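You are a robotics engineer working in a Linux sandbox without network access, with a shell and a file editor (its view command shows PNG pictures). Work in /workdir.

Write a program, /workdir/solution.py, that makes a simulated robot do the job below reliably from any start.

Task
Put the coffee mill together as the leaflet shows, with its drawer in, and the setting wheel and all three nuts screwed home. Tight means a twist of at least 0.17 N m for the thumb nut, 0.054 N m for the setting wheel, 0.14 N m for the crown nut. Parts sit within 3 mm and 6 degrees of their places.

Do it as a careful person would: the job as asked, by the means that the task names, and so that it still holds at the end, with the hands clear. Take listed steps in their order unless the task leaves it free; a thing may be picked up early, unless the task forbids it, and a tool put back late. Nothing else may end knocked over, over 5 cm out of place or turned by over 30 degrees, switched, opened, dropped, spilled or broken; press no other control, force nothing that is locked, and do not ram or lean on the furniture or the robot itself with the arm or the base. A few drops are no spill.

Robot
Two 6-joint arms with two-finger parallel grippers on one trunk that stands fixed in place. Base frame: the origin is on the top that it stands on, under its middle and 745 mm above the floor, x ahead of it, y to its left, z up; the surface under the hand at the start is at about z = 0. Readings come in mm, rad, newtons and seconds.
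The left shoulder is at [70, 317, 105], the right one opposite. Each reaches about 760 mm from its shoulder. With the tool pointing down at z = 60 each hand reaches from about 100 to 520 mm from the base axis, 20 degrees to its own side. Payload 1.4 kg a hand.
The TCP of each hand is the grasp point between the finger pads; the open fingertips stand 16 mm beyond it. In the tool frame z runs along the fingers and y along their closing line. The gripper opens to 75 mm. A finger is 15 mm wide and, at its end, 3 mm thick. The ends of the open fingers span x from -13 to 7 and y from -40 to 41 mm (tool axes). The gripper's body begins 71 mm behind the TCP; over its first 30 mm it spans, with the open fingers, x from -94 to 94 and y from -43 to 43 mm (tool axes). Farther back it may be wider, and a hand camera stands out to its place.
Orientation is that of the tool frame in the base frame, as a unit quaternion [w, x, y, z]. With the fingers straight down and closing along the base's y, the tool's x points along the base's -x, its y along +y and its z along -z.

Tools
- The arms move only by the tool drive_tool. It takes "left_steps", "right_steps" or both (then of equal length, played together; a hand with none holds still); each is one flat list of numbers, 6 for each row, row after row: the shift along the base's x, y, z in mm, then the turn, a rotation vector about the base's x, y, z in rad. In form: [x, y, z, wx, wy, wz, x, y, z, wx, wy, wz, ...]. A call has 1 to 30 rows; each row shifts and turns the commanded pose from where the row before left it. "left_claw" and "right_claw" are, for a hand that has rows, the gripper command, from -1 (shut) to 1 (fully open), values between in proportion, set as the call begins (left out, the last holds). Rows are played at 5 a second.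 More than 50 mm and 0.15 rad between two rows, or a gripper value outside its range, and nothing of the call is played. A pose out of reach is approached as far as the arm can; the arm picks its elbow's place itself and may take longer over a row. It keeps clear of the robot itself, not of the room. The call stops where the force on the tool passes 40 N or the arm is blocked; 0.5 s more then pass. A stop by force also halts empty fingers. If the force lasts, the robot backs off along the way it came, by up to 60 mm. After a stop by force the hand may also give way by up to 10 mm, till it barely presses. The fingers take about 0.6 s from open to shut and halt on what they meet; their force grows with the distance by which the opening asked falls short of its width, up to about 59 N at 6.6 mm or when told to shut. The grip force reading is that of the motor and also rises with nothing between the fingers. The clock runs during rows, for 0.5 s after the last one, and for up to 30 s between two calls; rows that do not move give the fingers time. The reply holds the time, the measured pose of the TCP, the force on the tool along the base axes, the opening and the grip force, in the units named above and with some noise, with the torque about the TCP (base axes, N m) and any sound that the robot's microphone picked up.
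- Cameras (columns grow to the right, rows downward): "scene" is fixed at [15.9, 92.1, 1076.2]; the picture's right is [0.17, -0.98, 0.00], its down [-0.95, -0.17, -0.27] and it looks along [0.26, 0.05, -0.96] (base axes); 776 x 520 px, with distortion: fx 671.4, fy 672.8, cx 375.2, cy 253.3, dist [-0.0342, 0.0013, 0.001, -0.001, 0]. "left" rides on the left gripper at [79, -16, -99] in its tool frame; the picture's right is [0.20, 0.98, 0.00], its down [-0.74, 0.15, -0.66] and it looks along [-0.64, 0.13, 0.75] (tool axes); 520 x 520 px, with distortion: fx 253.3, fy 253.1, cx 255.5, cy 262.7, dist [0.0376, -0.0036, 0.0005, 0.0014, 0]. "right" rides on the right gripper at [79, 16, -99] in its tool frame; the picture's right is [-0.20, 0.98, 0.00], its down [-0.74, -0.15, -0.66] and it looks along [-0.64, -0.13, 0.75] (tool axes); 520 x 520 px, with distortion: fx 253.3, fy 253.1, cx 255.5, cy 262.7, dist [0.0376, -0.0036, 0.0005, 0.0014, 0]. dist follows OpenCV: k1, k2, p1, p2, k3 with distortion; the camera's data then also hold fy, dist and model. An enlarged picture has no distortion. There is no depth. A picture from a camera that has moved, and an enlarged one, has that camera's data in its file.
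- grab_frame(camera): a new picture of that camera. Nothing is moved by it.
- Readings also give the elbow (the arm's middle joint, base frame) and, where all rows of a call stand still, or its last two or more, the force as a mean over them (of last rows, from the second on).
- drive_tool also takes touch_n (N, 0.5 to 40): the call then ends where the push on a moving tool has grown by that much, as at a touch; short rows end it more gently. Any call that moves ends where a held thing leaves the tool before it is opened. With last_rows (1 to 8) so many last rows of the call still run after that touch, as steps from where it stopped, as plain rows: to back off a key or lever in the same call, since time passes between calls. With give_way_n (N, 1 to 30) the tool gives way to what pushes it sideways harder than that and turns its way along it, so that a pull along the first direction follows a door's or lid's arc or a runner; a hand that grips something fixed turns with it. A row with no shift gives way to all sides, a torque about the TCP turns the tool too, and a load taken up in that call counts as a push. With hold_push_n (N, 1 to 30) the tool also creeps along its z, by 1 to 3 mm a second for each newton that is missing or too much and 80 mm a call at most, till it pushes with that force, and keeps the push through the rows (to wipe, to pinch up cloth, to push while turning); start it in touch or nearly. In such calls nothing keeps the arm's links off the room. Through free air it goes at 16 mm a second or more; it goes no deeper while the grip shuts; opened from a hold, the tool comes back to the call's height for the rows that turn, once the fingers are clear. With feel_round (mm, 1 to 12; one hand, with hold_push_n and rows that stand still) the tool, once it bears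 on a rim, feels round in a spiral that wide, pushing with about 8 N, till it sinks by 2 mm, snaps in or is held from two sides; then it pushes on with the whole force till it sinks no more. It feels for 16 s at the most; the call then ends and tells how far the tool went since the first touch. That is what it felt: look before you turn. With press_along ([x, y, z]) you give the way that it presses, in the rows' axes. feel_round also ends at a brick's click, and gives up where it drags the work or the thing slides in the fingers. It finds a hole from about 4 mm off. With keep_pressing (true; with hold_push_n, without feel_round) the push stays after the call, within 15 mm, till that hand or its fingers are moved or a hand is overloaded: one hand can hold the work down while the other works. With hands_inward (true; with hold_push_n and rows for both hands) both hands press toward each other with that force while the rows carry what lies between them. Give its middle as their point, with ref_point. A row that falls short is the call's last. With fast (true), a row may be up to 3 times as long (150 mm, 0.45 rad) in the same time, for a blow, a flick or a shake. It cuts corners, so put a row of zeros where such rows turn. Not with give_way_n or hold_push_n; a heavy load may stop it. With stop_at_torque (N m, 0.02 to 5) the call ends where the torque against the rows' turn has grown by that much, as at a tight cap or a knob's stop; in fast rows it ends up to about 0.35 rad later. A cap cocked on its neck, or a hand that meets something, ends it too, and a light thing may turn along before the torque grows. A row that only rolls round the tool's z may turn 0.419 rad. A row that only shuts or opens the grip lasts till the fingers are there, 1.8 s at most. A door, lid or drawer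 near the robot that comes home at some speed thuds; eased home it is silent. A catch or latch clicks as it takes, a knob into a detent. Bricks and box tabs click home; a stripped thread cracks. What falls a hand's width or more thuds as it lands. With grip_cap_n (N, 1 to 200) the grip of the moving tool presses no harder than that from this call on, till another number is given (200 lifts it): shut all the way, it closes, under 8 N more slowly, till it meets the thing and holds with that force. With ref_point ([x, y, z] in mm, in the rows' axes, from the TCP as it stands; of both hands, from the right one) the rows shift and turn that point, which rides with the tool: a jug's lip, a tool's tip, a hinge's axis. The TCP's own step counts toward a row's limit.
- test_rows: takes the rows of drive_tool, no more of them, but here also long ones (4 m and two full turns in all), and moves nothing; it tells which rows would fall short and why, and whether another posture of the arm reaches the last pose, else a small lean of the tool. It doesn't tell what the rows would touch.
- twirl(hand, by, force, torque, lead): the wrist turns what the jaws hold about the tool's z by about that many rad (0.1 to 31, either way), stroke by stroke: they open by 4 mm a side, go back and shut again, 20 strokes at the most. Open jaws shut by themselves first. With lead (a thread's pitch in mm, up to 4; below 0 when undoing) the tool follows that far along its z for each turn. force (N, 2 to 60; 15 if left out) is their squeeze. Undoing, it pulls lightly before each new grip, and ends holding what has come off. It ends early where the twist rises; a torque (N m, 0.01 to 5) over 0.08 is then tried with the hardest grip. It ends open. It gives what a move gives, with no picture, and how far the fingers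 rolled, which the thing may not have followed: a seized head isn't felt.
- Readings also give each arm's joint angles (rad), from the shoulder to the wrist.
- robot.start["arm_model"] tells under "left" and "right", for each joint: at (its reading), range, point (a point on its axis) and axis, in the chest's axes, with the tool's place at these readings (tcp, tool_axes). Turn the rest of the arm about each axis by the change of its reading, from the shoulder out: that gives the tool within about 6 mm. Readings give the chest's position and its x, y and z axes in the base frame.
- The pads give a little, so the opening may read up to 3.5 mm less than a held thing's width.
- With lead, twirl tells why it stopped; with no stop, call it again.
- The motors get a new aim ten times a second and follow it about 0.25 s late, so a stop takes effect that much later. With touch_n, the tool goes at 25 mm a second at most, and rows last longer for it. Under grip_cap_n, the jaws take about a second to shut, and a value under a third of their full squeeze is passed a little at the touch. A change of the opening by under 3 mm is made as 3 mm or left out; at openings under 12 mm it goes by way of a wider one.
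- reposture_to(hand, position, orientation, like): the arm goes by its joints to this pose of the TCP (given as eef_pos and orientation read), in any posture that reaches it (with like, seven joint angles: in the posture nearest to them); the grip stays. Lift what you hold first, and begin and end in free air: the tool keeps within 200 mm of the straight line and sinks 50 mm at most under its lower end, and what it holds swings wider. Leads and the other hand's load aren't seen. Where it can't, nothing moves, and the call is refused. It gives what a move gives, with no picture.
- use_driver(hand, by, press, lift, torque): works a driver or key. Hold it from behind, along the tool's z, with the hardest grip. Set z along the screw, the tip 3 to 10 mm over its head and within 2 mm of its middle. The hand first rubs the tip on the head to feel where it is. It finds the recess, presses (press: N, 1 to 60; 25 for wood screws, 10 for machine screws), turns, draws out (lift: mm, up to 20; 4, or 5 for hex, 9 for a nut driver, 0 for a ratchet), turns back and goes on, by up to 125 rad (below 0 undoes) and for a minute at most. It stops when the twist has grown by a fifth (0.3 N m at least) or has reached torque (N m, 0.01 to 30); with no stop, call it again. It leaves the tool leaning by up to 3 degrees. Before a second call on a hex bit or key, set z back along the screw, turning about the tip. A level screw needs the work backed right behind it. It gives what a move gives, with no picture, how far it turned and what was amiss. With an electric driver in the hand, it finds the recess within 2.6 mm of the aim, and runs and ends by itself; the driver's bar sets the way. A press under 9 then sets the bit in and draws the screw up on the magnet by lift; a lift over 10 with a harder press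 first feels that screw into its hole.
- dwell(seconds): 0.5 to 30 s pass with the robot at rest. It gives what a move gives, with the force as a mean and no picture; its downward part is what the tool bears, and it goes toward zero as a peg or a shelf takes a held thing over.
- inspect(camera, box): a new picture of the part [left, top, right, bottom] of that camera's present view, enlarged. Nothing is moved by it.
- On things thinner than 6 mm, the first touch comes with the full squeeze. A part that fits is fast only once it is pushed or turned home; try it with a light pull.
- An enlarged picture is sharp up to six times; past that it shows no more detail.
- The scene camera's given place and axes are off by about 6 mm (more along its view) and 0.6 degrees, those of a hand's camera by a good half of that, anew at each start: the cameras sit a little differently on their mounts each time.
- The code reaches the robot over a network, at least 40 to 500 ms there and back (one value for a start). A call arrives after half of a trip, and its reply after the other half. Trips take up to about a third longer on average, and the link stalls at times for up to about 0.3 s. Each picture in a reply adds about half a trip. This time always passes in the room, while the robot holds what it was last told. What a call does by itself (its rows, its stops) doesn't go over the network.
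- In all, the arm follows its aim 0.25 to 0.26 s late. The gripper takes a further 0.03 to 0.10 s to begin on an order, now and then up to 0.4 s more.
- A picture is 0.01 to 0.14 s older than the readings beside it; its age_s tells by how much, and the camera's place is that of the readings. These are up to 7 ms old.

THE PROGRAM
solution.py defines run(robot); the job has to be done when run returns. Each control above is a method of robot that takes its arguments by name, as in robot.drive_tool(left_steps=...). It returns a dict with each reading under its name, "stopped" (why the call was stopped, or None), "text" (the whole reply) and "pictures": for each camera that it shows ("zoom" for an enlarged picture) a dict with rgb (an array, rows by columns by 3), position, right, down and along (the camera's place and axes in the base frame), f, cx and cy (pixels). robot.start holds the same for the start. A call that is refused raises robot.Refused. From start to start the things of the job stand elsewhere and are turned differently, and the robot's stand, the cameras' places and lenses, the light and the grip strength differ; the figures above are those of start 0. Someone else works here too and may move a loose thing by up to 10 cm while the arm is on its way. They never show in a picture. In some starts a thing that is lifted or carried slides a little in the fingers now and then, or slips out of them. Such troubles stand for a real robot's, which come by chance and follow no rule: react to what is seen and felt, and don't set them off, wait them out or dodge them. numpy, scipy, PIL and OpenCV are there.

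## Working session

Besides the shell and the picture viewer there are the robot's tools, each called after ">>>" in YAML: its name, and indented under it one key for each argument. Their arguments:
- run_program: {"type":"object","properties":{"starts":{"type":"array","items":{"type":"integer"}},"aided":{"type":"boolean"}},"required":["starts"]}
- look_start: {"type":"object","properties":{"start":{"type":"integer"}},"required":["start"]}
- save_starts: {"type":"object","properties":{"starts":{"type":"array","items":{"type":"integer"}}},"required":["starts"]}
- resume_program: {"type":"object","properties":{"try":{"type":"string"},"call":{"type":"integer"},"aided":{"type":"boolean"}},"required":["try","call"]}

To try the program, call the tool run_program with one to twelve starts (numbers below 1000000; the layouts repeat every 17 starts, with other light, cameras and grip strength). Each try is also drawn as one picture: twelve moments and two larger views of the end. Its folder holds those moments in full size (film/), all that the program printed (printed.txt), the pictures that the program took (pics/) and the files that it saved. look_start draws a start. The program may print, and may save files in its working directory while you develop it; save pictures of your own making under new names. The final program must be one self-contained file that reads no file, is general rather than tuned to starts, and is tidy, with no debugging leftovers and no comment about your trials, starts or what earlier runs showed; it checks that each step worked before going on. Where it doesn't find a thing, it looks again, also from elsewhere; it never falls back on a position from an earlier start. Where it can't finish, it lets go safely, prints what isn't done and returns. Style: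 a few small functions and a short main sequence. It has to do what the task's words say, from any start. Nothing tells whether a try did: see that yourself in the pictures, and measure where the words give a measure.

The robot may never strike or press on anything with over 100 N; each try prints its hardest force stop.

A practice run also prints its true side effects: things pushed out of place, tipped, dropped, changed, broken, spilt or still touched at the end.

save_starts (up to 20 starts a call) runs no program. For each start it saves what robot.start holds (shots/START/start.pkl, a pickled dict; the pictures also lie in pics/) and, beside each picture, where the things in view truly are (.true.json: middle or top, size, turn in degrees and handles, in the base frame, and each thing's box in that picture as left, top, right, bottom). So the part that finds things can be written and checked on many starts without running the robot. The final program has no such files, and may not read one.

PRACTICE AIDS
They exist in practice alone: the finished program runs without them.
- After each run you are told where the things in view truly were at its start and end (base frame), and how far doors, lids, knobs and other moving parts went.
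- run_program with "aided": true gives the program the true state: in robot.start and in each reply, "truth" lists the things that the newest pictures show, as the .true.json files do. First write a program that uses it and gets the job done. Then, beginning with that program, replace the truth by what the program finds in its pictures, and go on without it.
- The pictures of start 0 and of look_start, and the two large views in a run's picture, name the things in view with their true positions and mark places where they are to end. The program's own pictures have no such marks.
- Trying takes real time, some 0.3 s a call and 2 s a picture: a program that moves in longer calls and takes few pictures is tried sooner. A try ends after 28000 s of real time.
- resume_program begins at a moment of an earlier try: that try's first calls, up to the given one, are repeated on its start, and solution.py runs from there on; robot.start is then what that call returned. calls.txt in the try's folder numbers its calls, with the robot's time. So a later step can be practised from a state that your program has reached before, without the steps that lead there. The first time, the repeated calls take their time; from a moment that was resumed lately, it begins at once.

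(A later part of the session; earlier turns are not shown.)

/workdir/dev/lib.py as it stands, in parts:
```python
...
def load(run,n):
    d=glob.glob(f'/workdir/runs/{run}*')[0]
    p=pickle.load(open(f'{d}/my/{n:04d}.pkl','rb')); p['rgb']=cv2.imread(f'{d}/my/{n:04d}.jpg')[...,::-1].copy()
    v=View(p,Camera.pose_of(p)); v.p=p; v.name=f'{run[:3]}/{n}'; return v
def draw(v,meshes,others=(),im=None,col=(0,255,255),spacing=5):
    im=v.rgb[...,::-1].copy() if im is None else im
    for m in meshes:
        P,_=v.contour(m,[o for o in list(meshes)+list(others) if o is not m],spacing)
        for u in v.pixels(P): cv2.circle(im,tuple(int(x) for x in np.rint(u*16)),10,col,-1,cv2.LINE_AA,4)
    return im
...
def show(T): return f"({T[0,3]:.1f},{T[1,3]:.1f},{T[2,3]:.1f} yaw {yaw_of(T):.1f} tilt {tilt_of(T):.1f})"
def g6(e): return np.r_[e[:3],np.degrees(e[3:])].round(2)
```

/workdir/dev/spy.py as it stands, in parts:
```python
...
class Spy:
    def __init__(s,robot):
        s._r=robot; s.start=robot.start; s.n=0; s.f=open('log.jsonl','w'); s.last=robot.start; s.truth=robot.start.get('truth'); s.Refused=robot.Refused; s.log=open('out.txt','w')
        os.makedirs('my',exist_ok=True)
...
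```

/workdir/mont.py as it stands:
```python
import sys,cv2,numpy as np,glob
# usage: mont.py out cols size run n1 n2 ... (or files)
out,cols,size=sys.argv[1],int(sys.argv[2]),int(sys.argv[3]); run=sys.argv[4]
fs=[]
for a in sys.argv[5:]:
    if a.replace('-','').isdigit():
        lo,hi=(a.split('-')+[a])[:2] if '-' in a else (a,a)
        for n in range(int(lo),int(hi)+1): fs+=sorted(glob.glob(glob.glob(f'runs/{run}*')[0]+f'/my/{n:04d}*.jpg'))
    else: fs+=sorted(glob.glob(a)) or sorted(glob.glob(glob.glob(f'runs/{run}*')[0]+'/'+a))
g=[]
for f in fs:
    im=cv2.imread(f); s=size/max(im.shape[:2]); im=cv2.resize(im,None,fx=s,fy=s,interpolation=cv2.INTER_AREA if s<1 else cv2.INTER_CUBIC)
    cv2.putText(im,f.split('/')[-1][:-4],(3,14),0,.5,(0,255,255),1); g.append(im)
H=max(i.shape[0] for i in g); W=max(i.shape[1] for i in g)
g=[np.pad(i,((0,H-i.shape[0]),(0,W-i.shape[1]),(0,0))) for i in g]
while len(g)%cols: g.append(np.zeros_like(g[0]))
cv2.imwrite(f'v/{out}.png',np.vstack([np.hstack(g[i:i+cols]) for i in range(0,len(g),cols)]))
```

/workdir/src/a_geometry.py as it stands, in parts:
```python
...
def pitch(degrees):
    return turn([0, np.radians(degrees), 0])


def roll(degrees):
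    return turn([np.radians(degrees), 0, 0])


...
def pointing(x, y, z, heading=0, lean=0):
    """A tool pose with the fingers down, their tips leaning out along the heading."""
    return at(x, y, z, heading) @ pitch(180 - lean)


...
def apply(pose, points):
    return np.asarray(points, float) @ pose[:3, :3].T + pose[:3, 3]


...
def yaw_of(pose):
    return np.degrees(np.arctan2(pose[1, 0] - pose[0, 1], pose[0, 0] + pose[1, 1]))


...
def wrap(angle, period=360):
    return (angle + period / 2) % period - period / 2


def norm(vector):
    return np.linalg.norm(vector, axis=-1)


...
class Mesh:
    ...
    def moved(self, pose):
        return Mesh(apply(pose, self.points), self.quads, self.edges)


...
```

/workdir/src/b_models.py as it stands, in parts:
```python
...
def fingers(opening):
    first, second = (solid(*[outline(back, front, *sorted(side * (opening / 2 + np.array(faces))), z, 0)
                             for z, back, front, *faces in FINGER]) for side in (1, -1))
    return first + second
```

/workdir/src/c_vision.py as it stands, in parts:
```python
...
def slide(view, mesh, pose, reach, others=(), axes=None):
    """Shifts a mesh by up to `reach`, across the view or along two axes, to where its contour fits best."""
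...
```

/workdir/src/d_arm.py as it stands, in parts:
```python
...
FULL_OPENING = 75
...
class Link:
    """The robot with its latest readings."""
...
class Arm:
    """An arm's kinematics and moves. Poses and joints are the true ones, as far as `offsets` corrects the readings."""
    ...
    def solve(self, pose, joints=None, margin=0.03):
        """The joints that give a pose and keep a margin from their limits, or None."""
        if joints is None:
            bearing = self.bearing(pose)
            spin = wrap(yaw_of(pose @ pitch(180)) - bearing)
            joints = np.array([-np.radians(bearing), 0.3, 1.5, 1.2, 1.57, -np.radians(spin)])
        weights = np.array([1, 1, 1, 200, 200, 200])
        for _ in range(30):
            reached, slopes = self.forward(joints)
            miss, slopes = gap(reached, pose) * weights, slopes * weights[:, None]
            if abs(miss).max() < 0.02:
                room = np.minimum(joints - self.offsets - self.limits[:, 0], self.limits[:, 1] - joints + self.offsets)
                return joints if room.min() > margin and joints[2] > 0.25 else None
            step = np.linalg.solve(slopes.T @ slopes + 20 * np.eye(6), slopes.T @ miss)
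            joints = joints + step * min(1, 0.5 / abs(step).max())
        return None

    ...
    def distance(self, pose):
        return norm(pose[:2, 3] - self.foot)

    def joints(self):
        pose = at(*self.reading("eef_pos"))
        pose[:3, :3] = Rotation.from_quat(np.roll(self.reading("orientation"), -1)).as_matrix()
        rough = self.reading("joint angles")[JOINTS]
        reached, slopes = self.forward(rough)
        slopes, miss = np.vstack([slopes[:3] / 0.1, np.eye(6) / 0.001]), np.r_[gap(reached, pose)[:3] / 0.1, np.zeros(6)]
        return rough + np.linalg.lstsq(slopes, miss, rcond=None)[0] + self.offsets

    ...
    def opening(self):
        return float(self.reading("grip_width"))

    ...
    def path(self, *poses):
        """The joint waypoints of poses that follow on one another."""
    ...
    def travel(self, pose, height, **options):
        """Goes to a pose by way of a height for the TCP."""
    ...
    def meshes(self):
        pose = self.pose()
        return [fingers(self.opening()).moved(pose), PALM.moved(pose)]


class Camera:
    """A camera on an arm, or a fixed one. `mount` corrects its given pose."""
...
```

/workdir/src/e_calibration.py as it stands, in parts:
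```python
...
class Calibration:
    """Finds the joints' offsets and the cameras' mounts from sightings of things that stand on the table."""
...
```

```bash
cd /workdir; sed -i 's/1.57, -np.radians(spin)\])/1.57, np.radians(spin)])/' src/d_arm.py
cat > src/f_parts.py <<'E'


# ---------------------------------------------------------------- the job

class Part:
    """A thing on the table. `home` is its place in the box's frame, `entry` the height at which it meets the mill."""

    def __init__(self, name, kind, home=None, entry=None):
        self.name, self.kind, self.mesh, self.home, self.entry = name, kind, MESHES[kind], home, entry
        self.pose = None
        self.fitted = False


def parts_in_order():
    return [Part("drawer", "drawer", at(0, -60, 10)),
            Part("burr seat", "seat", at(z=62), 137.5),
            Part("burr ring", "ring", at(z=67), 71),
            Part("spindle", "spindle", at(z=67), 97),
            Part("hopper", "hopper", at(z=81), 160),
            Part("first pillar", "pillar", at(-50, 0, 67), 137.5),
            Part("second pillar", "pillar", at(50, 0, 67), 137.5),
            Part("bridge", "bridge", at(z=117.7), 160),
            Part("first thumb nut", "nut", at(-50, 0, 123.7), 137.5),
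            Part("second thumb nut", "nut", at(50, 0, 123.7), 137.5),
            Part("thrust washer", "washer", at(z=123.7), 160),
            Part("setting wheel", "wheel", at(z=127.7), 160),
            Part("crank", "crank", at(z=138.5), 160),
            Part("crown nut", "crown", at(z=147.5), 160)]


# How a kind of part is taken: the point between the pads, the width there, and the headings that the tool may have.
GRIPS = {"box": ((50, 0, 76), 6, None), "drawer": ((0, -22, 19), 18, (90,)), "seat": ((0, 0, 5.2), 62, (0, 180)),
         "ring": ((0, 0, 11), 52, None), "spindle": ((0, 0, 48), 10, None), "pillar": ((0, 0, 36), 14, None),
         "bridge": ((0, 0, 3.5), 20, (0, 180)), "nut": ((0, 0, 6.5), 25, None), "washer": ((0, 0, 2.5), 22, None),
         "wheel": ((0, 0, 6), 34, None), "crank": ((0, 0, 5), 20, (0, 180)), "crown": ((0, 0, 7.5), 22, None)}


def grasp(kind, heading, lean):
    """The tool's pose in the frame of a part."""
    if kind == "hopper":
        side = np.sign(lean)
        return at(yaw=heading) @ at(0, -side * 33.5, 19.5) @ roll(lean) @ pointing(0, 0, 0) @ at(-1, 0, -12)
    x, y, z = GRIPS[kind][0]
    return pointing(x, y, z + 0.06 * lean, heading, lean) @ at(-1, 0, -12)
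E
cat > src/g_work.py <<'E'


class Workshop:
    """The robot and what it knows of the things on the table."""

    def __init__(self, robot):
        self.link = Link(robot)
        self.arms = [Arm(self.link, side) for side in ("left", "right")]
        self.cameras = {arm: Camera(self.link, arm.side, arm) for arm in self.arms}
        self.scene = Camera(self.link, "scene")
        self.box, self.parts = Part("box", "box"), parts_in_order()
        self.boards = [Part("board", "board"), Part("board", "board")]

    def mill(self):
        return sum((part.mesh.moved(part.home) for part in self.parts if part.fitted), self.box.mesh)

    def hands(self):
        return [mesh for arm in self.arms for mesh in arm.meshes()]

    def others(self, *but):
        """The meshes of the hands and of all things but some."""
        things = [(part.mesh, part.pose) for part in self.parts if not part.fitted and part not in but]
        things += [] if self.box in but else [(self.mill(), self.box.pose)]
        return self.hands() + [mesh.moved(pose) for mesh, pose in things if pose is not None]

    def other(self, arm):
        return self.arms[arm is self.arms[0]]

    def park(self, arm):
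        side = np.sign(arm.foot[1])
        arm.travel(pointing(*(arm.foot + [20, side * 250]), 170, side * 85, 20), 220, opening=FULL_OPENING)

    def calibrate(self):
        calibration = Calibration([*self.cameras.values(), self.scene], [self.box, *self.boards])
        for arm, camera in self.cameras.items():
            board = min(self.boards, key=lambda board: arm.distance(board.pose))
            stations = [(board, 0, 20, 200), (board, 60, 15, 170), (board, -60, 15, 170), (self.box, 0, 25, 230),
                        (self.box, 50, 20, 200), (self.box, -50, 20, 200), (self.box, 0, 45, 200)]
            for number, (thing, spin, lean, height) in enumerate(stations):
                bearing = arm.bearing(thing.pose)
                ahead = height * np.tan(np.radians(lean + 25)) * 0.6
                goal = at(*thing.pose[:2, 3], height, bearing + spin) @ pointing(-ahead, 0, 0, 0, lean)
                while arm.solve(goal) is None or not 150 < arm.distance(goal) < 420:
                    goal[:2, 3] += 0.1 * (apply(at(*arm.foot, 0, bearing), [260, 0, 0])[:2] - goal[:2, 3])
                    goal[2, 3] -= 2
                arm.travel(goal, 190, opening=(FULL_OPENING, 30)[number == 1])
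                if number < 2:
                    view = camera.look(apply(arm.pose(), [[0, -40, 25], [0, 40, 25], [0, 0, -25]]))
                    mesh, pose = fingers(arm.opening()), arm.pose()
                    found = fit([view], mesh, slide(view, mesh, pose, 7), [5, 5, 5, 1, 1, 1], [PALM.moved(pose)],
                                (16, 8, 4, 3))
                    calibration.add(camera, view, None, found)
                view = camera.look(apply(thing.pose, thing.mesh.points), 35)
                others = self.others(thing)
                found = fit([view], thing.mesh, slide(view, thing.mesh, thing.pose, 50, others), [15, 15, 15, 5, 5, 5],
                            others, (18, 10, 5, 3, 3))
                if found.support > 0.5:
                    calibration.add(camera, view, thing, found)
            self.park(arm)
        self.calibration = calibration
E
cat > dev/harness.py <<'E'
from lib import *
import lib
from spy import Spy
S={}
def say(*a): S['spy'].say(*a)
_fit=lib.fit
def logged_fit(views,mesh,pose,slack,others=(),*a,**k):
    r=_fit(views,mesh,pose,slack,others,*a,**k)
    who=sys._getframe(1).f_code.co_name; kind=[n for n,m in MESHES.items() if m is mesh]
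    if who not in S.get('quiet',()):
        say('  fit',who,kind[0] if kind else '-',[v.n for v in views],f'{r.support:.2f}',show(r.pose),g6(gap(pose,r.pose)))
        for v in views:
            v.overlay=draw(v,[mesh.moved(r.pose)],others,getattr(v,'overlay',None),col=(0,255,255) if r.support>.5 else (0,0,255))
            cv2.imwrite(f'my/{v.n:04d}_fit.jpg',v.overlay)
    return r
lib.fit=logged_fit; fit=logged_fit
_look=Camera.look
def look(self,*a,**k):
    v=_look(self,*a,**k); v.n=S['spy'].n; pickle.dump(v.pose,open(f'my/{v.n:04d}.pose','wb')); return v
Camera.look=look
NAMES={'box':'mill box','drawer':'grounds drawer','seat':'burr seat','ring':'burr ring','spindle':'burr spindle','hopper':'bean hopper','pillar':'brass pillar','bridge':'bearing bridge','nut':'thumb nut','washer':'thrust washer','wheel':'setting wheel','crank':'mill crank','crown':'crown nut'}
def true_pose(t,kind):
    p=MESHES[kind].points; c=(p.min(0)+p.max(0))/2
    if kind=='spindle': c[2]-=5
    return at(*t['centre'],t['yaw'])@at(*-c)
def from_truth(w,T):
    used=[]
    for p in [w.box]+w.parts:
        for t in T:
            if t['name']==NAMES[p.kind] and not any(t is u for u in used): used.append(t); p.pose=true_pose(t,p.kind); break
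    w.box.pose[2,3]=0
    P={p.kind:p.pose for p in w.parts}
    w.boards[0].pose=P['ring']@at(-4,-75,0); w.boards[1].pose=P['wheel']@at(-30,35,0)
    for b in w.boards: b.pose[2,3]=0
def truth_of(kind):
    return [(t['centre'],t['yaw'],t.get('tilt'),t['foot_top_z']) for t in S['spy'].truth if t['name']==NAMES[kind]]
def start(robot):
    S['spy']=Spy(robot); return S['spy']
def save(w,tag):
    r,w.link.robot=w.link.robot,None
    pickle.dump((w,S['spy'].n+S.get('base',0)),open(f'state_{tag}.pkl','wb')); w.link.robot=r; say('saved',tag,'call',S['spy'].n+S.get('base',0))
def restore(robot,run,tag):
    spy=start(robot); w,S['base']=pickle.load(open(glob.glob(f'/workdir/runs/{run}*')[0]+f'/state_{tag}.pkl','rb')); w.link.robot=spy
    if 'left_eef_pos' in robot.start: w.link.readings=robot.start
    else: spy.last=w.link.readings
    for p in w.parts+[w.box]: p.mesh=MESHES[p.kind]
    return w
E
sed -i "s/s.n=0; s.f=open/s.n=0; s.f=open/" dev/spy.py
cat > solution.py <<'E'
import sys; sys.path.insert(0,'/workdir/dev')
from harness import *
def run(robot):
    w=Workshop(start(robot))
    from_truth(w,json.load(open('/workdir/shots/9/pics/000_scene.true.json'))['things'])
    for a in w.arms: w.park(a)
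    w.calibrate()
    for a,c in w.cameras.items(): say(a.side,np.degrees(a.offsets),g6(gap(np.eye(4),c.mount)))
    say(w.calibration.misses,[show(l.pose) for l in w.calibration.landmarks])
    save(w,'cal')
E
python3 - <<'E'
import json
for t in json.load(open('/workdir/shots/9/pics/000_scene.true.json'))['things']: print(t['name'],t['centre'],t['yaw'])
E
```

```text
mill box [298.0, 214.0, 69.0] -80.0
grounds drawer [275.0, 508.0, 29.0] -87.0
burr seat [288.0, 375.0, 21.0] 3.0
burr ring [417.0, 449.0, 18.0] -87.0
burr spindle [426.0, 374.0, 64.0] -87.0
bean hopper [424.0, -169.0, 24.0] -89.0
brass pillar [417.0, 551.0, 33.0] -87.0
brass pillar [419.0, 506.0, 33.0] -87.0
bearing bridge [392.0, -79.0, 19.0] 1.0
thrust washer [257.0, -81.0, 18.0] -89.0
mill crank [330.0, -17.0, 34.0] 1.0
thumb nut [243.0, -142.0, 14.0] -89.0
thumb nut [244.0, -197.0, 14.0] -89.0
setting wheel [308.0, -136.0, 13.0] -89.0
crown nut [309.0, -196.0, 17.0] -89.0
crank board [343.0, -105.0, 8.0] -89.0
```

>>> run_program:
  starts: [9]
  aided: true

```text
start 9: the program crashed; ended at 5 s after 1 calls; force stops 0; side effects: none; picture: runs/009_start9/film.png
truly, at the start (base frame, mm): mill box middle [298.0, 214.0, 69.0], turned -80.0 degrees; grounds drawer middle [275.0, 508.0, 29.0], turned -87.0 degrees; burr seat middle [288.0, 375.0, 21.0], turned 3.0 degrees; burr ring middle [417.0, 449.0, 18.0], turned -87.0 degrees; burr spindle middle [426.0, 374.0, 64.0], turned -87.0 degrees; bean hopper middle [424.0, -169.0, 24.0], turned -89.0 degrees; brass pillar middle [417.0, 551.0, 33.0], turned -87.0 degrees; brass pillar middle [419.0, 506.0, 33.0], turned -87.0 degrees; bearing bridge middle [392.0, -79.0, 19.0], turned 1.0 degrees; thrust washer middle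 [257.0, -81.0, 18.0], turned -89.0 degrees; mill crank middle [330.0, -17.0, 34.0], turned 1.0 degrees; thumb nut middle [243.0, -142.0, 14.0], turned -89.0 degrees; thumb nut middle [244.0, -197.0, 14.0], turned -89.0 degrees; setting wheel middle [308.0, -136.0, 13.0], turned -89.0 degrees; crown nut middle [309.0, -196.0, 17.0], turned -89.0 degrees; crank board middle [343.0, -105.0, 8.0], turned -89.0 degrees
truly, at the end (base frame, mm): mill box middle [298.0, 214.0, 69.0], turned -80.0 degrees; grounds drawer middle [275.0, 508.0, 29.0], turned -87.0 degrees; burr seat middle [288.0, 375.0, 21.0], turned 3.0 degrees; burr ring middle [417.0, 449.0, 18.0], turned -87.0 degrees; burr spindle middle [426.0, 374.0, 64.0], turned -87.0 degrees; bean hopper middle [424.0, -169.0, 24.0], turned -89.0 degrees; brass pillar middle [417.0, 551.0, 33.0], turned -87.0 degrees; brass pillar middle [419.0, 506.0, 33.0], turned -87.0 degrees; bearing bridge middle [392.0, -79.0, 19.0], turned 1.0 degrees; thrust washer middle [257.0, -81.0, 18.0], turned -89.0 degrees; mill crank middle [330.0, -17.0, 34.0], turned 1.0 degrees; thumb nut middle [243.0, -142.0, 14.0], turned -89.0 degrees; thumb nut middle [244.0, -197.0, 14.0], turned -89.0 degrees; setting wheel middle [308.0, -136.0, 13.0], turned -89.0 degrees; crown nut middle [309.0, -196.0, 17.0], turned -89.0 degrees; crank board middle [343.0, -105.0, 8.0], turned -89.0 degrees
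Traceback (most recent call last):
  File "solution.py", line 6, in run
    for a in w.arms: w.park(a)
                     ~~~~~~^^^
  File "/workdir/src/g_work.py", line 31, in park
    arm.travel(pointing(*(arm.foot + [20, side * 250]), 170, side * 85, 20), 220, opening=FULL_OPENING)
    ~~~~~~~~~~^^^^^^^^^^^^^^^^^^^^^^^^^^^^^^^^^^^^^^^^^^^^^^^^^^^^^^^^^^^^^^^^^^^^^^^^^^^^^^^^^^^^^^^^^
  File "/workdir/src/d_arm.py", line 154, in travel
    raise Trouble(f"the {self.side} hand doesn't reach")
lib.Trouble: the right hand doesn't reach
```

```bash
cd /workdir; cat runs/009*/out.txt; cat runs/009*/printed.txt; python3 mont.py a 5 330 009 'my/*_fit.jpg'
```

```text
Traceback (most recent call last):
  File "solution.py", line 6, in run
    for a in w.arms: w.park(a)
                     ~~~~~~^^^
  File "/workdir/src/g_work.py", line 31, in park
    arm.travel(pointing(*(arm.foot + [20, side * 250]), 170, side * 85, 20), 220, opening=FULL_OPENING)
    ~~~~~~~~~~^^^^^^^^^^^^^^^^^^^^^^^^^^^^^^^^^^^^^^^^^^^^^^^^^^^^^^^^^^^^^^^^^^^^^^^^^^^^^^^^^^^^^^^^^
  File "/workdir/src/d_arm.py", line 154, in travel
    raise Trouble(f"the {self.side} hand doesn't reach")
lib.Trouble: the right hand doesn't reachTraceback (most recent call last):
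  File "/workdir/mont.py", line 14, in <module>
    H=max(i.shape[0] for i in g); W=max(i.shape[1] for i in g)
ValueError: max() iterable argument is empty
```

```bash
cd /workdir/dev; cat > t.py <<'E'
from lib import *
class R: start=pickle.load(open('../shots/0/start.pkl','rb'))
L=Link(R); a=Arm(L,'right'); print(R.start['arm_model']['right'])
print(a.solve(pointing(80,-550,170,-85,20),a.joints(),-9))
for hd in (-60,0,60):
    print(hd,a.solve(pointing(300,-300,100,hd,10),a.joints()))
E
OPENBLAS_NUM_THREADS=1 python3 t.py
```

```text
{'at': [0.00768, 0.44698, 0.0, 1.25419, 1.45857, 1.56713, 0.0096], 'range': [[-2.58309, 3.01942], [-1.53589, 2.05949], [0.0, 0.0], [0.03491, 3.05433], [-1.53589, 1.53589], [0.03491, 3.10669], [-2.05949, 2.05949]], 'point': [[60.0, -300.0, -40.9], [80.0, -299.8, 0.0], [80.0, -299.8, 0.0], [194.1, -298.9, 238.1], [444.8, -297.0, 265.7], [483.0, -296.7, 191.0], [442.8, -296.9, 156.5]], 'axis': [[0.0, 0.0, 1.0], [-0.0077, 1.0, 0.0], [0.0, 0.0, 0.0], [-0.0077, 1.0, 0.0], [-0.0077, 1.0, 0.0], [-0.9998, -0.0077, 0.0182], [-0.0182, 0.0035, -0.9998]], 'slides': [False, False, False, False, False, False, False], 'tcp': [396.5, -296.4, 26.3], 'tool_axes': [[-0.9998, 0.002, 0.0182], [0.0021, 1.0, 0.0035], [-0.0182, 0.0035, -0.9998]]}
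[-1.49 -0.22  1.84  1.17  1.57 -0.01]
-60 [-0.05 -0.12  2.02  1.15  1.72  0.99]
0 [ 0.   -0.11  2.01  1.06  1.57  0.  ]
60 [ 0.05 -0.12  2.02  1.15  1.42 -0.99]
```

```bash
cd /workdir; python3 - <<'E'
s=open('src/d_arm.py').read()
s=s.replace('''            spin = wrap(yaw_of(pose @ pitch(180)) - bearing)
            joints = np.array([-np.radians(bearing), 0.3, 1.5, 1.2, 1.57, np.radians(spin)])''','''            swing, spin = self.axes[0, 2] * np.radians([bearing, wrap(bearing - yaw_of(pose @ pitch(180)))])
            joints = np.array([swing, 0.3, 1.5, 1.2, 1.57, spin])''')
open('src/d_arm.py','w').write(s)
E
```

```text
(no output)
```

>>> run_program:
  starts: [9]

```text
start 9: the program ran to its end; ended at 88 s after 36 calls; force stops 0; side effects: none; picture: runs/010_start9/film.png
truly, at the start (base frame, mm): mill box middle [298.0, 214.0, 69.0], turned -80.0 degrees; grounds drawer middle [275.0, 508.0, 29.0], turned -87.0 degrees; burr seat middle [288.0, 375.0, 21.0], turned 3.0 degrees; burr ring middle [417.0, 449.0, 18.0], turned -87.0 degrees; burr spindle middle [426.0, 374.0, 64.0], turned -87.0 degrees; bean hopper middle [424.0, -169.0, 24.0], turned -89.0 degrees; brass pillar middle [417.0, 551.0, 33.0], turned -87.0 degrees; brass pillar middle [419.0, 506.0, 33.0], turned -87.0 degrees; bearing bridge middle [392.0, -79.0, 19.0], turned 1.0 degrees; thrust washer middle [257.0, -81.0, 18.0], turned -89.0 degrees; mill crank middle [330.0, -17.0, 34.0], turned 1.0 degrees; thumb nut middle [243.0, -142.0, 14.0], turned -89.0 degrees; thumb nut middle [244.0, -197.0, 14.0], turned -89.0 degrees; setting wheel middle [308.0, -136.0, 13.0], turned -89.0 degrees; crown nut middle [309.0, -196.0, 17.0], turned -89.0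 degrees; crank board middle [343.0, -105.0, 8.0], turned -89.0 degrees
truly, at the end (base frame, mm): mill box middle [298.0, 214.0, 69.0], turned -80.0 degrees; grounds drawer middle [275.0, 508.0, 29.0], turned -87.0 degrees; burr seat middle [288.0, 375.0, 21.0], turned 3.0 degrees; burr ring middle [417.0, 449.0, 18.0], turned -87.0 degrees; burr spindle middle [426.0, 374.0, 64.0], turned -87.0 degrees; bean hopper middle [424.0, -169.0, 24.0], turned -89.0 degrees; brass pillar middle [417.0, 551.0, 33.0], turned -87.0 degrees; brass pillar middle [419.0, 506.0, 33.0], turned -87.0 degrees; bearing bridge middle [392.0, -79.0, 19.0], turned 1.0 degrees; thrust washer middle [257.0, -81.0, 18.0], turned -89.0 degrees; mill crank middle [330.0, -17.0, 34.0], turned 1.0 degrees; thumb nut middle [243.0, -142.0, 14.0], turned -89.0 degrees; thumb nut middle [244.0, -197.0, 14.0], turned -89.0 degrees; setting wheel middle [308.0, -136.0, 13.0], turned -89.0 degrees; crown nut middle [309.0, -196.0, 17.0], turned -89.0 degrees; burr board middle [342.0, 450.0, 11.0], turned -87.0 degrees
```

```bash
cd /workdir; cat runs/010*/out.txt; cat runs/010*/printed.txt; python3 mont.py a 6 270 010 'my/*_fit.jpg'
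```

```text
[4 t=12]   fit calibrate - [4] 0.71 (240.2,390.4,203.9 yaw 26.0 tilt 159.1) [-0.75 -0.77  0.79 -0.12 -0.25  0.05]
[5 t=12]   fit calibrate board [5] 0.42 (340.1,458.2,-13.0 yaw -88.0 tilt 7.1) [ 5.96  4.63 -6.49 -3.34 -6.3  -1.01]
[7 t=18]   fit calibrate - [7] 0.80 (335.4,364.3,163.7 yaw 92.1 tilt 164.9) [-0.44  3.36 -3.81 -0.04  0.1   0.66]
[8 t=18]   fit calibrate board [8] 0.84 (339.9,452.6,-4.4 yaw -82.7 tilt 0.9) [ -7.21  -1.33 -10.56  -0.84  -0.19   4.3 ]
[10 t=24]   fit calibrate board [10] 0.87 (340.9,449.4,-1.0 yaw -83.4 tilt 2.7) [ 0.1  -0.28 -8.29 -1.65  2.19 -0.17]
[12 t=28]   fit calibrate box [12] 0.72 (315.2,215.4,0.9 yaw -81.8 tilt 0.7) [ 4.68 -2.47 -7.53 -0.51  0.45 -1.77]
[14 t=32]   fit calibrate box [14] 0.80 (312.9,219.4,-1.4 yaw -82.2 tilt 1.0) [-0.    0.29 -0.7  -0.65  0.78  0.24]
[16 t=38]   fit calibrate box [16] 0.76 (314.8,218.4,-1.3 yaw -81.6 tilt 0.4) [ 0.51 -1.03 -1.78 -0.27 -0.27 -0.11]
[18 t=42]   fit calibrate box [18] 0.68 (315.2,221.1,0.8 yaw -81.1 tilt 0.9) [-1.48 -0.12  0.12  0.58  0.66  0.16]
[21 t=52]   fit calibrate - [21] 0.92 (245.5,-170.4,197.7 yaw 36.9 tilt 160.3) [ 2.62  0.41 -1.79  0.12  0.7   0.64]
[22 t=52]   fit calibrate board [22] 0.80 (341.1,-98.2,1.3 yaw -91.1 tilt 2.8) [-0.97  1.41 -2.55  2.61  1.05 -2.14]
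[24 t=57]   fit calibrate - [24] 0.77 (348.8,-199.0,167.4 yaw 93.9 tilt 165.2) [-0.01 -1.04  1.46  0.28 -0.6  -1.12]
[25 t=57]   fit calibrate board [25] 0.83 (345.1,-113.4,-1.1 yaw -88.8 tilt 0.5) [ 0.64 -0.25  1.37 -0.45  0.08  0.27]
[26 t=63]    >> drive_tool None right hand out of reach, approached as far as the arm can: row 16 (row 16: joint 4 at its end (1 is at the shoulder); short by 5.0 mm and 0.07 rad)
[27 t=63]   fit calibrate board [27] 0.98 (345.7,-108.8,0.4 yaw -88.1 tilt 0.3) [-0.48 -0.4   0.91 -0.32 -0.13  0.17]
[29 t=68]   fit calibrate box [29] 0.85 (311.7,212.5,6.9 yaw -80.0 tilt 0.8) [-3.61 -6.03 10.53  0.81  0.2   0.9 ]
[31 t=72]   fit calibrate box [31] 0.86 (312.7,216.5,-1.7 yaw -80.9 tilt 0.2) [ 0.22  0.7  -0.76  0.16  0.09  0.39]
[33 t=77]   fit calibrate box [33] 0.84 (315.2,216.9,2.8 yaw -81.5 tilt 0.4) [-0.33  0.16  0.49  0.31 -0.3   0.02]
[35 t=81]   fit calibrate box [35] 0.87 (316.1,215.7,8.0 yaw -81.5 tilt 0.7) [-0.98  0.66 -0.47  0.37  0.59 -0.07]
[36 t=88] left [ 1.4   0.04 -0.6  -1.15  1.05 -3.92] [ 5.13 -1.44 -3.56 -0.24 -0.34  0.55]
[36 t=88] right [ 0.4   1.4  -1.22  0.43  2.82 -1.32] [-4.06  1.8  -2.8  -0.02  0.34 -0.22]
[36 t=88] [17.24  2.68  3.55  2.18  3.29  4.16  3.47  4.95  5.38  1.39  6.74  3.68  2.48  2.76  2.88  1.19  6.53] ['(314.6,214.8,0.0 yaw -81.2 tilt 0.0)', '(354.0,452.7,0.0 yaw -88.0 tilt 0.0)', '(350.0,-108.8,0.0 yaw -89.4 tilt 0.0)']
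[36 t=88] saved cal call 36
```

View /workdir/v/a.png

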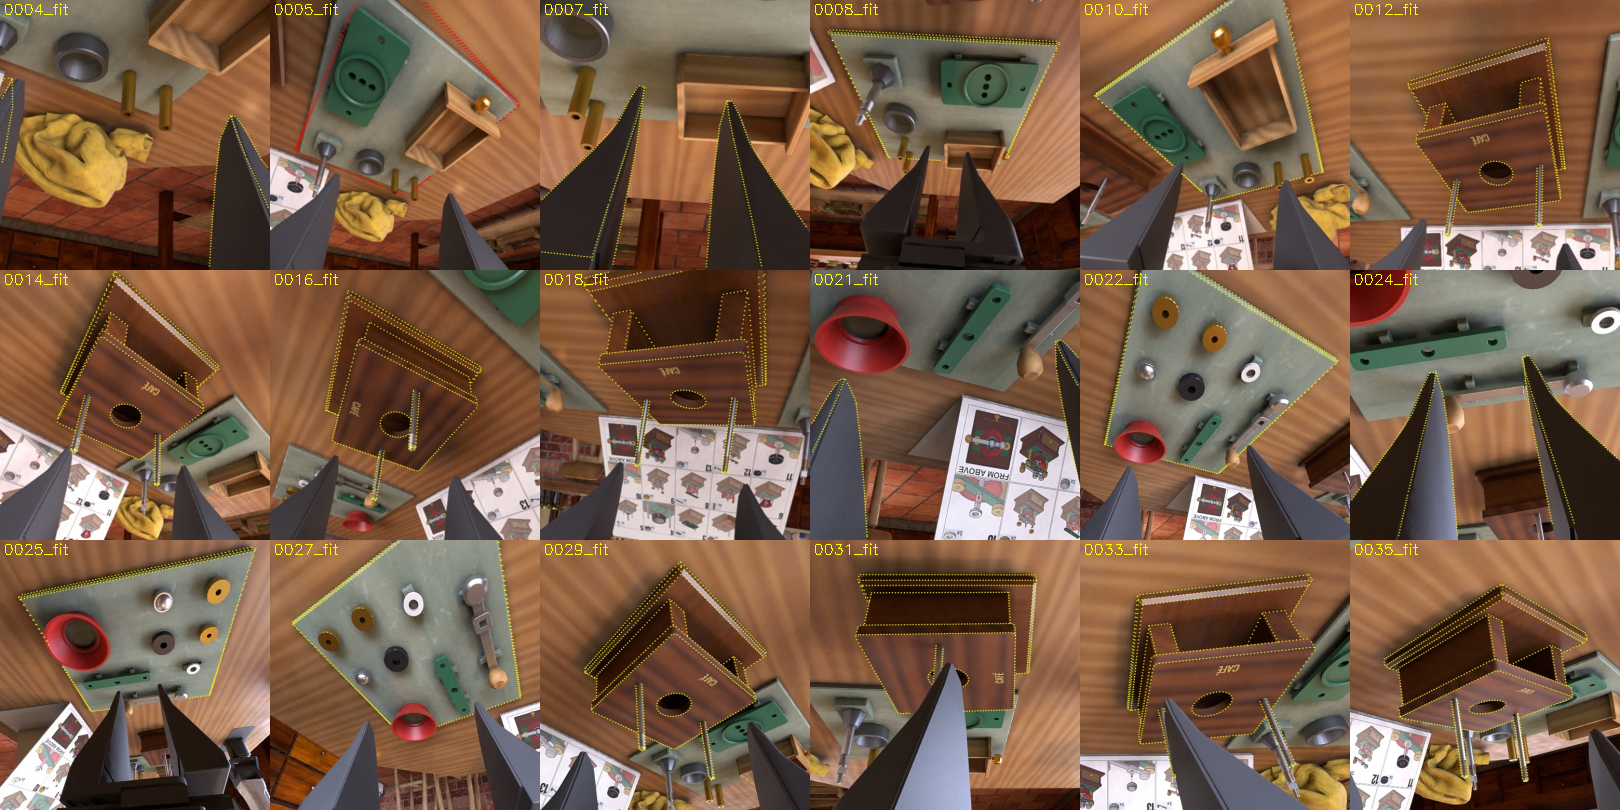

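```bash
cd /workdir
cat > solution.py <<'E'
import sys; sys.path.insert(0,'/workdir/dev')
from harness import *
def run(robot):
    spy=start(robot); w=Workshop(spy); rng=np.random.default_rng(3)
    for a in w.arms: w.park(a)
    spy.grab_frame(camera='scene'); from_truth(w,spy.truth)
    pickle.dump((spy.truth,{k:v for k,v in robot.start.items()}),open('start.pkl','wb'))
    for a,cam in w.cameras.items():
        board=min(w.boards,key=lambda b:a.distance(b.pose)); n=0
        while n<34:
            thing=(w.box,board)[n%2]
            bearing=a.bearing(thing.pose)+rng.uniform(-45,45); r=rng.uniform(170,470)
            p=apply(at(*a.foot,0,bearing),[r,0,rng.uniform(50,230)])
            if p[0]>400 or p[0]<110: continue
            if norm(p[:2]-w.box.pose[:2,3])<190 and p[2]<175: continue
            if norm(p[:2]-w.boards[0].pose[:2,3])<260 and p[2]<150: continue
            if norm(p[:2]-w.boards[1].pose[:2,3])<260 and p[2]<90: continue
            g=pointing(*p,bearing+rng.uniform(-100,100),rng.uniform(0,33))
            if a.solve(g,margin=.08) is None: continue
            loc=apply(inv(g@cam.given),apply(thing.pose,thing.mesh.points)); u=loc[:,:2]/loc[:,2:]
            if loc[:,2].min()<40 or (abs(u[:,0])<.95).mean()<.8 or ((u[:,1]>-.95)&(u[:,1]<.1)).mean()<.8: continue
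            n+=1
            a.travel(g,190,opening=(75,30,50,75)[n%4]); cam.look(apply(thing.pose,thing.mesh.points),30); say('V',a.side,n%2)
            if n<=4: cam.look(apply(a.pose(),[[0,-45,25],[0,45,25],[0,0,-25]])); say('F',a.side)
        w.park(a)
E
```

```text
(no output)
```

>>> run_program:
  starts: [2,13,5]
  aided: true

```text
start 2: the program ran to its end; ended at 299 s after 149 calls; force stops 0; side effects: none; picture: runs/011_start2/film.png
truly, at the start (base frame, mm): mill box middle [292.0, 182.0, 69.0], turned -93.0 degrees; grounds drawer middle [255.0, 519.0, 29.0], turned -85.0 degrees; burr seat middle [274.0, 386.0, 21.0], turned 5.0 degrees; burr ring middle [400.0, 466.0, 18.0], turned -85.0 degrees; burr spindle middle [413.0, 391.0, 64.0], turned -85.0 degrees; bean hopper middle [443.0, -175.0, 24.0], turned -88.0 degrees; brass pillar middle [396.0, 568.0, 33.0], turned -85.0 degrees; brass pillar middle [400.0, 523.0, 33.0], turned -85.0 degrees; bearing bridge middle [410.0, -86.0, 19.0], turned 2.0 degrees; thrust washer middle [275.0, -90.0, 18.0], turned -88.0 degrees; mill crank middle [347.0, -25.0, 34.0], turned 2.0 degrees; thumb nut middle [262.0, -151.0, 14.0], turned -88.0 degrees; thumb nut middle [264.0, -206.0, 14.0], turned -88.0 degrees; setting wheel middle [327.0, -144.0, 13.0], turned -88.0 degrees; crown nut middle [329.0, -204.0, 17.0], turned -88.0 degrees; burr board middle [325.0, 463.0, 11.0], turned -85.0 degrees
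truly, at the end (base frame, mm): mill box middle [292.0, 182.0, 69.0], turned -93.0 degrees; grounds drawer middle [255.0, 519.0, 29.0], turned -85.0 degrees; burr seat middle [274.0, 386.0, 21.0], turned 5.0 degrees; burr ring middle [400.0, 466.0, 18.0], turned -85.0 degrees; burr spindle middle [413.0, 391.0, 64.0], turned -85.0 degrees; bean hopper middle [443.0, -175.0, 24.0], turned -88.0 degrees; brass pillar middle [396.0, 568.0, 33.0], turned -85.0 degrees; brass pillar middle [400.0, 523.0, 33.0], turned -85.0 degrees; bearing bridge middle [410.0, -86.0, 19.0], turned 2.0 degrees; thrust washer middle [275.0, -90.0, 18.0], turned -88.0 degrees; mill crank middle [347.0, -25.0, 34.0], turned 2.0 degrees; thumb nut middle [262.0, -151.0, 14.0], turned -88.0 degrees; thumb nut middle [264.0, -206.0, 14.0], turned -88.0 degrees; setting wheel middle [327.0, -144.0, 13.0], turned -88.0 degrees; crown nut middle [329.0, -204.0, 17.0], turned -88.0 degrees; burr board middle [325.0, 463.0, 11.0], turned -85.0 degrees

start 13: the program ran to its end; ended at 257 s after 149 calls; force stops 0; side effects: none; picture: runs/011_start13/film.png
truly, at the start (base frame, mm): mill box middle [350.0, -71.0, 69.0], turned -81.0 degrees; grounds drawer middle [282.0, 305.0, 29.0], turned -97.0 degrees; burr seat middle [271.0, 171.0, 21.0], turned -7.0 degrees; burr ring middle [412.0, 222.0, 18.0], turned -97.0 degrees; burr spindle middle [407.0, 146.0, 64.0], turned -97.0 degrees; bean hopper middle [424.0, -389.0, 24.0], turned -85.0 degrees; brass pillar middle [430.0, 323.0, 33.0], turned -97.0 degrees; brass pillar middle [424.0, 277.0, 33.0], turned -97.0 degrees; bearing bridge middle [386.0, -302.0, 19.0], turned 5.0 degrees; thrust washer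 middle [252.0, -313.0, 18.0], turned -85.0 degrees; mill crank middle [320.0, -244.0, 34.0], turned 5.0 degrees; thumb nut middle [242.0, -374.0, 14.0], turned -85.0 degrees; setting wheel middle [306.0, -364.0, 13.0], turned -85.0 degrees; crown nut middle [311.0, -424.0, 17.0], turned -85.0 degrees; crank board middle [339.0, -331.0, 8.0], turned -85.0 degrees; burr board middle [338.0, 235.0, 11.0], turned -97.0 degrees
truly, at the end (base frame, mm): mill box middle [350.0, -71.0, 69.0], turned -81.0 degrees; grounds drawer middle [282.0, 305.0, 29.0], turned -97.0 degrees; burr seat middle [271.0, 171.0, 21.0], turned -7.0 degrees; burr ring middle [412.0, 222.0, 18.0], turned -97.0 degrees; burr spindle middle [407.0, 146.0, 64.0], turned -97.0 degrees; bean hopper middle [424.0, -389.0, 24.0], turned -85.0 degrees; brass pillar middle [430.0, 323.0, 33.0], turned -97.0 degrees; brass pillar middle [424.0, 277.0, 33.0], turned -97.0 degrees; bearing bridge middle [386.0, -302.0, 19.0], turned 5.0 degrees; thrust washer middle [252.0, -313.0, 18.0], turned -85.0 degrees; mill crank middle [320.0, -244.0, 34.0], turned 5.0 degrees; thumb nut middle [242.0, -374.0, 14.0], turned -85.0 degrees; thumb nut middle [246.0, -429.0, 14.0], turned -85.0 degrees; setting wheel middle [306.0, -364.0, 13.0], turned -85.0 degrees; crown nut middle [311.0, -424.0, 17.0], turned -85.0 degrees; crank board middle [339.0, -331.0, 8.0], turned -85.0 degrees

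start 5: the program ran to its end; ended at 245 s after 149 calls; force stops 0; side effects: none; picture: runs/011_start5/film.png
truly, at the start (base frame, mm): mill box middle [322.0, 195.0, 69.0], turned -96.0 degrees; grounds drawer middle [285.0, 524.0, 29.0], turned -89.0 degrees; burr seat middle [294.0, 390.0, 21.0], turned 1.0 degrees; burr ring middle [426.0, 461.0, 18.0], turned -89.0 degrees; burr spindle middle [432.0, 385.0, 64.0], turned -89.0 degrees; bean hopper middle [446.0, -169.0, 24.0], turned -90.0 degrees; brass pillar middle [428.0, 563.0, 33.0], turned -89.0 degrees; brass pillar middle [429.0, 517.0, 33.0], turned -89.0 degrees; bearing bridge middle [415.0, -79.0, 19.0], turned 0.0 degrees; thrust washer middle [280.0, -80.0, 18.0], turned -90.0 degrees; mill crank middle [354.0, -16.0, 34.0], turned 0.0 degrees; thumb nut middle [266.0, -140.0, 14.0], turned -90.0 degrees; thumb nut middle [266.0, -195.0, 14.0], turned -90.0 degrees; setting wheel middle [331.0, -134.0, 13.0], turned -90.0 degrees; crown nut middle [331.0, -194.0, 17.0], turned -90.0 degrees; crank board middle [365.0, -104.0, 8.0], turned -90.0 degrees
truly, at the end (base frame, mm): mill box middle [322.0, 195.0, 69.0], turned -96.0 degrees; grounds drawer middle [285.0, 524.0, 29.0], turned -89.0 degrees; burr seat middle [294.0, 390.0, 21.0], turned 1.0 degrees; burr ring middle [426.0, 461.0, 18.0], turned -89.0 degrees; burr spindle middle [432.0, 385.0, 64.0], turned -89.0 degrees; bean hopper middle [446.0, -169.0, 24.0], turned -90.0 degrees; brass pillar middle [428.0, 563.0, 33.0], turned -89.0 degrees; brass pillar middle [429.0, 517.0, 33.0], turned -89.0 degrees; bearing bridge middle [415.0, -79.0, 19.0], turned 0.0 degrees; thrust washer middle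 [280.0, -80.0, 18.0], turned -90.0 degrees; mill crank middle [354.0, -16.0, 34.0], turned 0.0 degrees; thumb nut middle [266.0, -140.0, 14.0], turned -90.0 degrees; thumb nut middle [266.0, -195.0, 14.0], turned -90.0 degrees; setting wheel middle [331.0, -134.0, 13.0], turned -90.0 degrees; crown nut middle [331.0, -194.0, 17.0], turned -90.0 degrees; burr board middle [351.0, 463.0, 11.0], turned -89.0 degrees
```

```bash
cd /workdir; grep -h '>>' runs/011*/out.txt | cut -c1-200 | head; for d in runs/011*; do stat -c '%y' $d/start.pkl $d/out.txt; done
```

```text
[13 t=23]    >> drive_tool None left hand out of reach, approached as far as the arm can: row 9 (row 9: joint 4 at its end (1 is at the shoulder); short by 11.0 mm and 0.035 rad)
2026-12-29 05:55:55.564166383 +0000
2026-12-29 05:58:59.016035428 +0000
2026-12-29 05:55:56.740367332 +0000
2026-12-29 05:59:16.056781722 +0000
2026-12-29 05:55:55.961898319 +0000
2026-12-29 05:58:51.469075528 +0000
```

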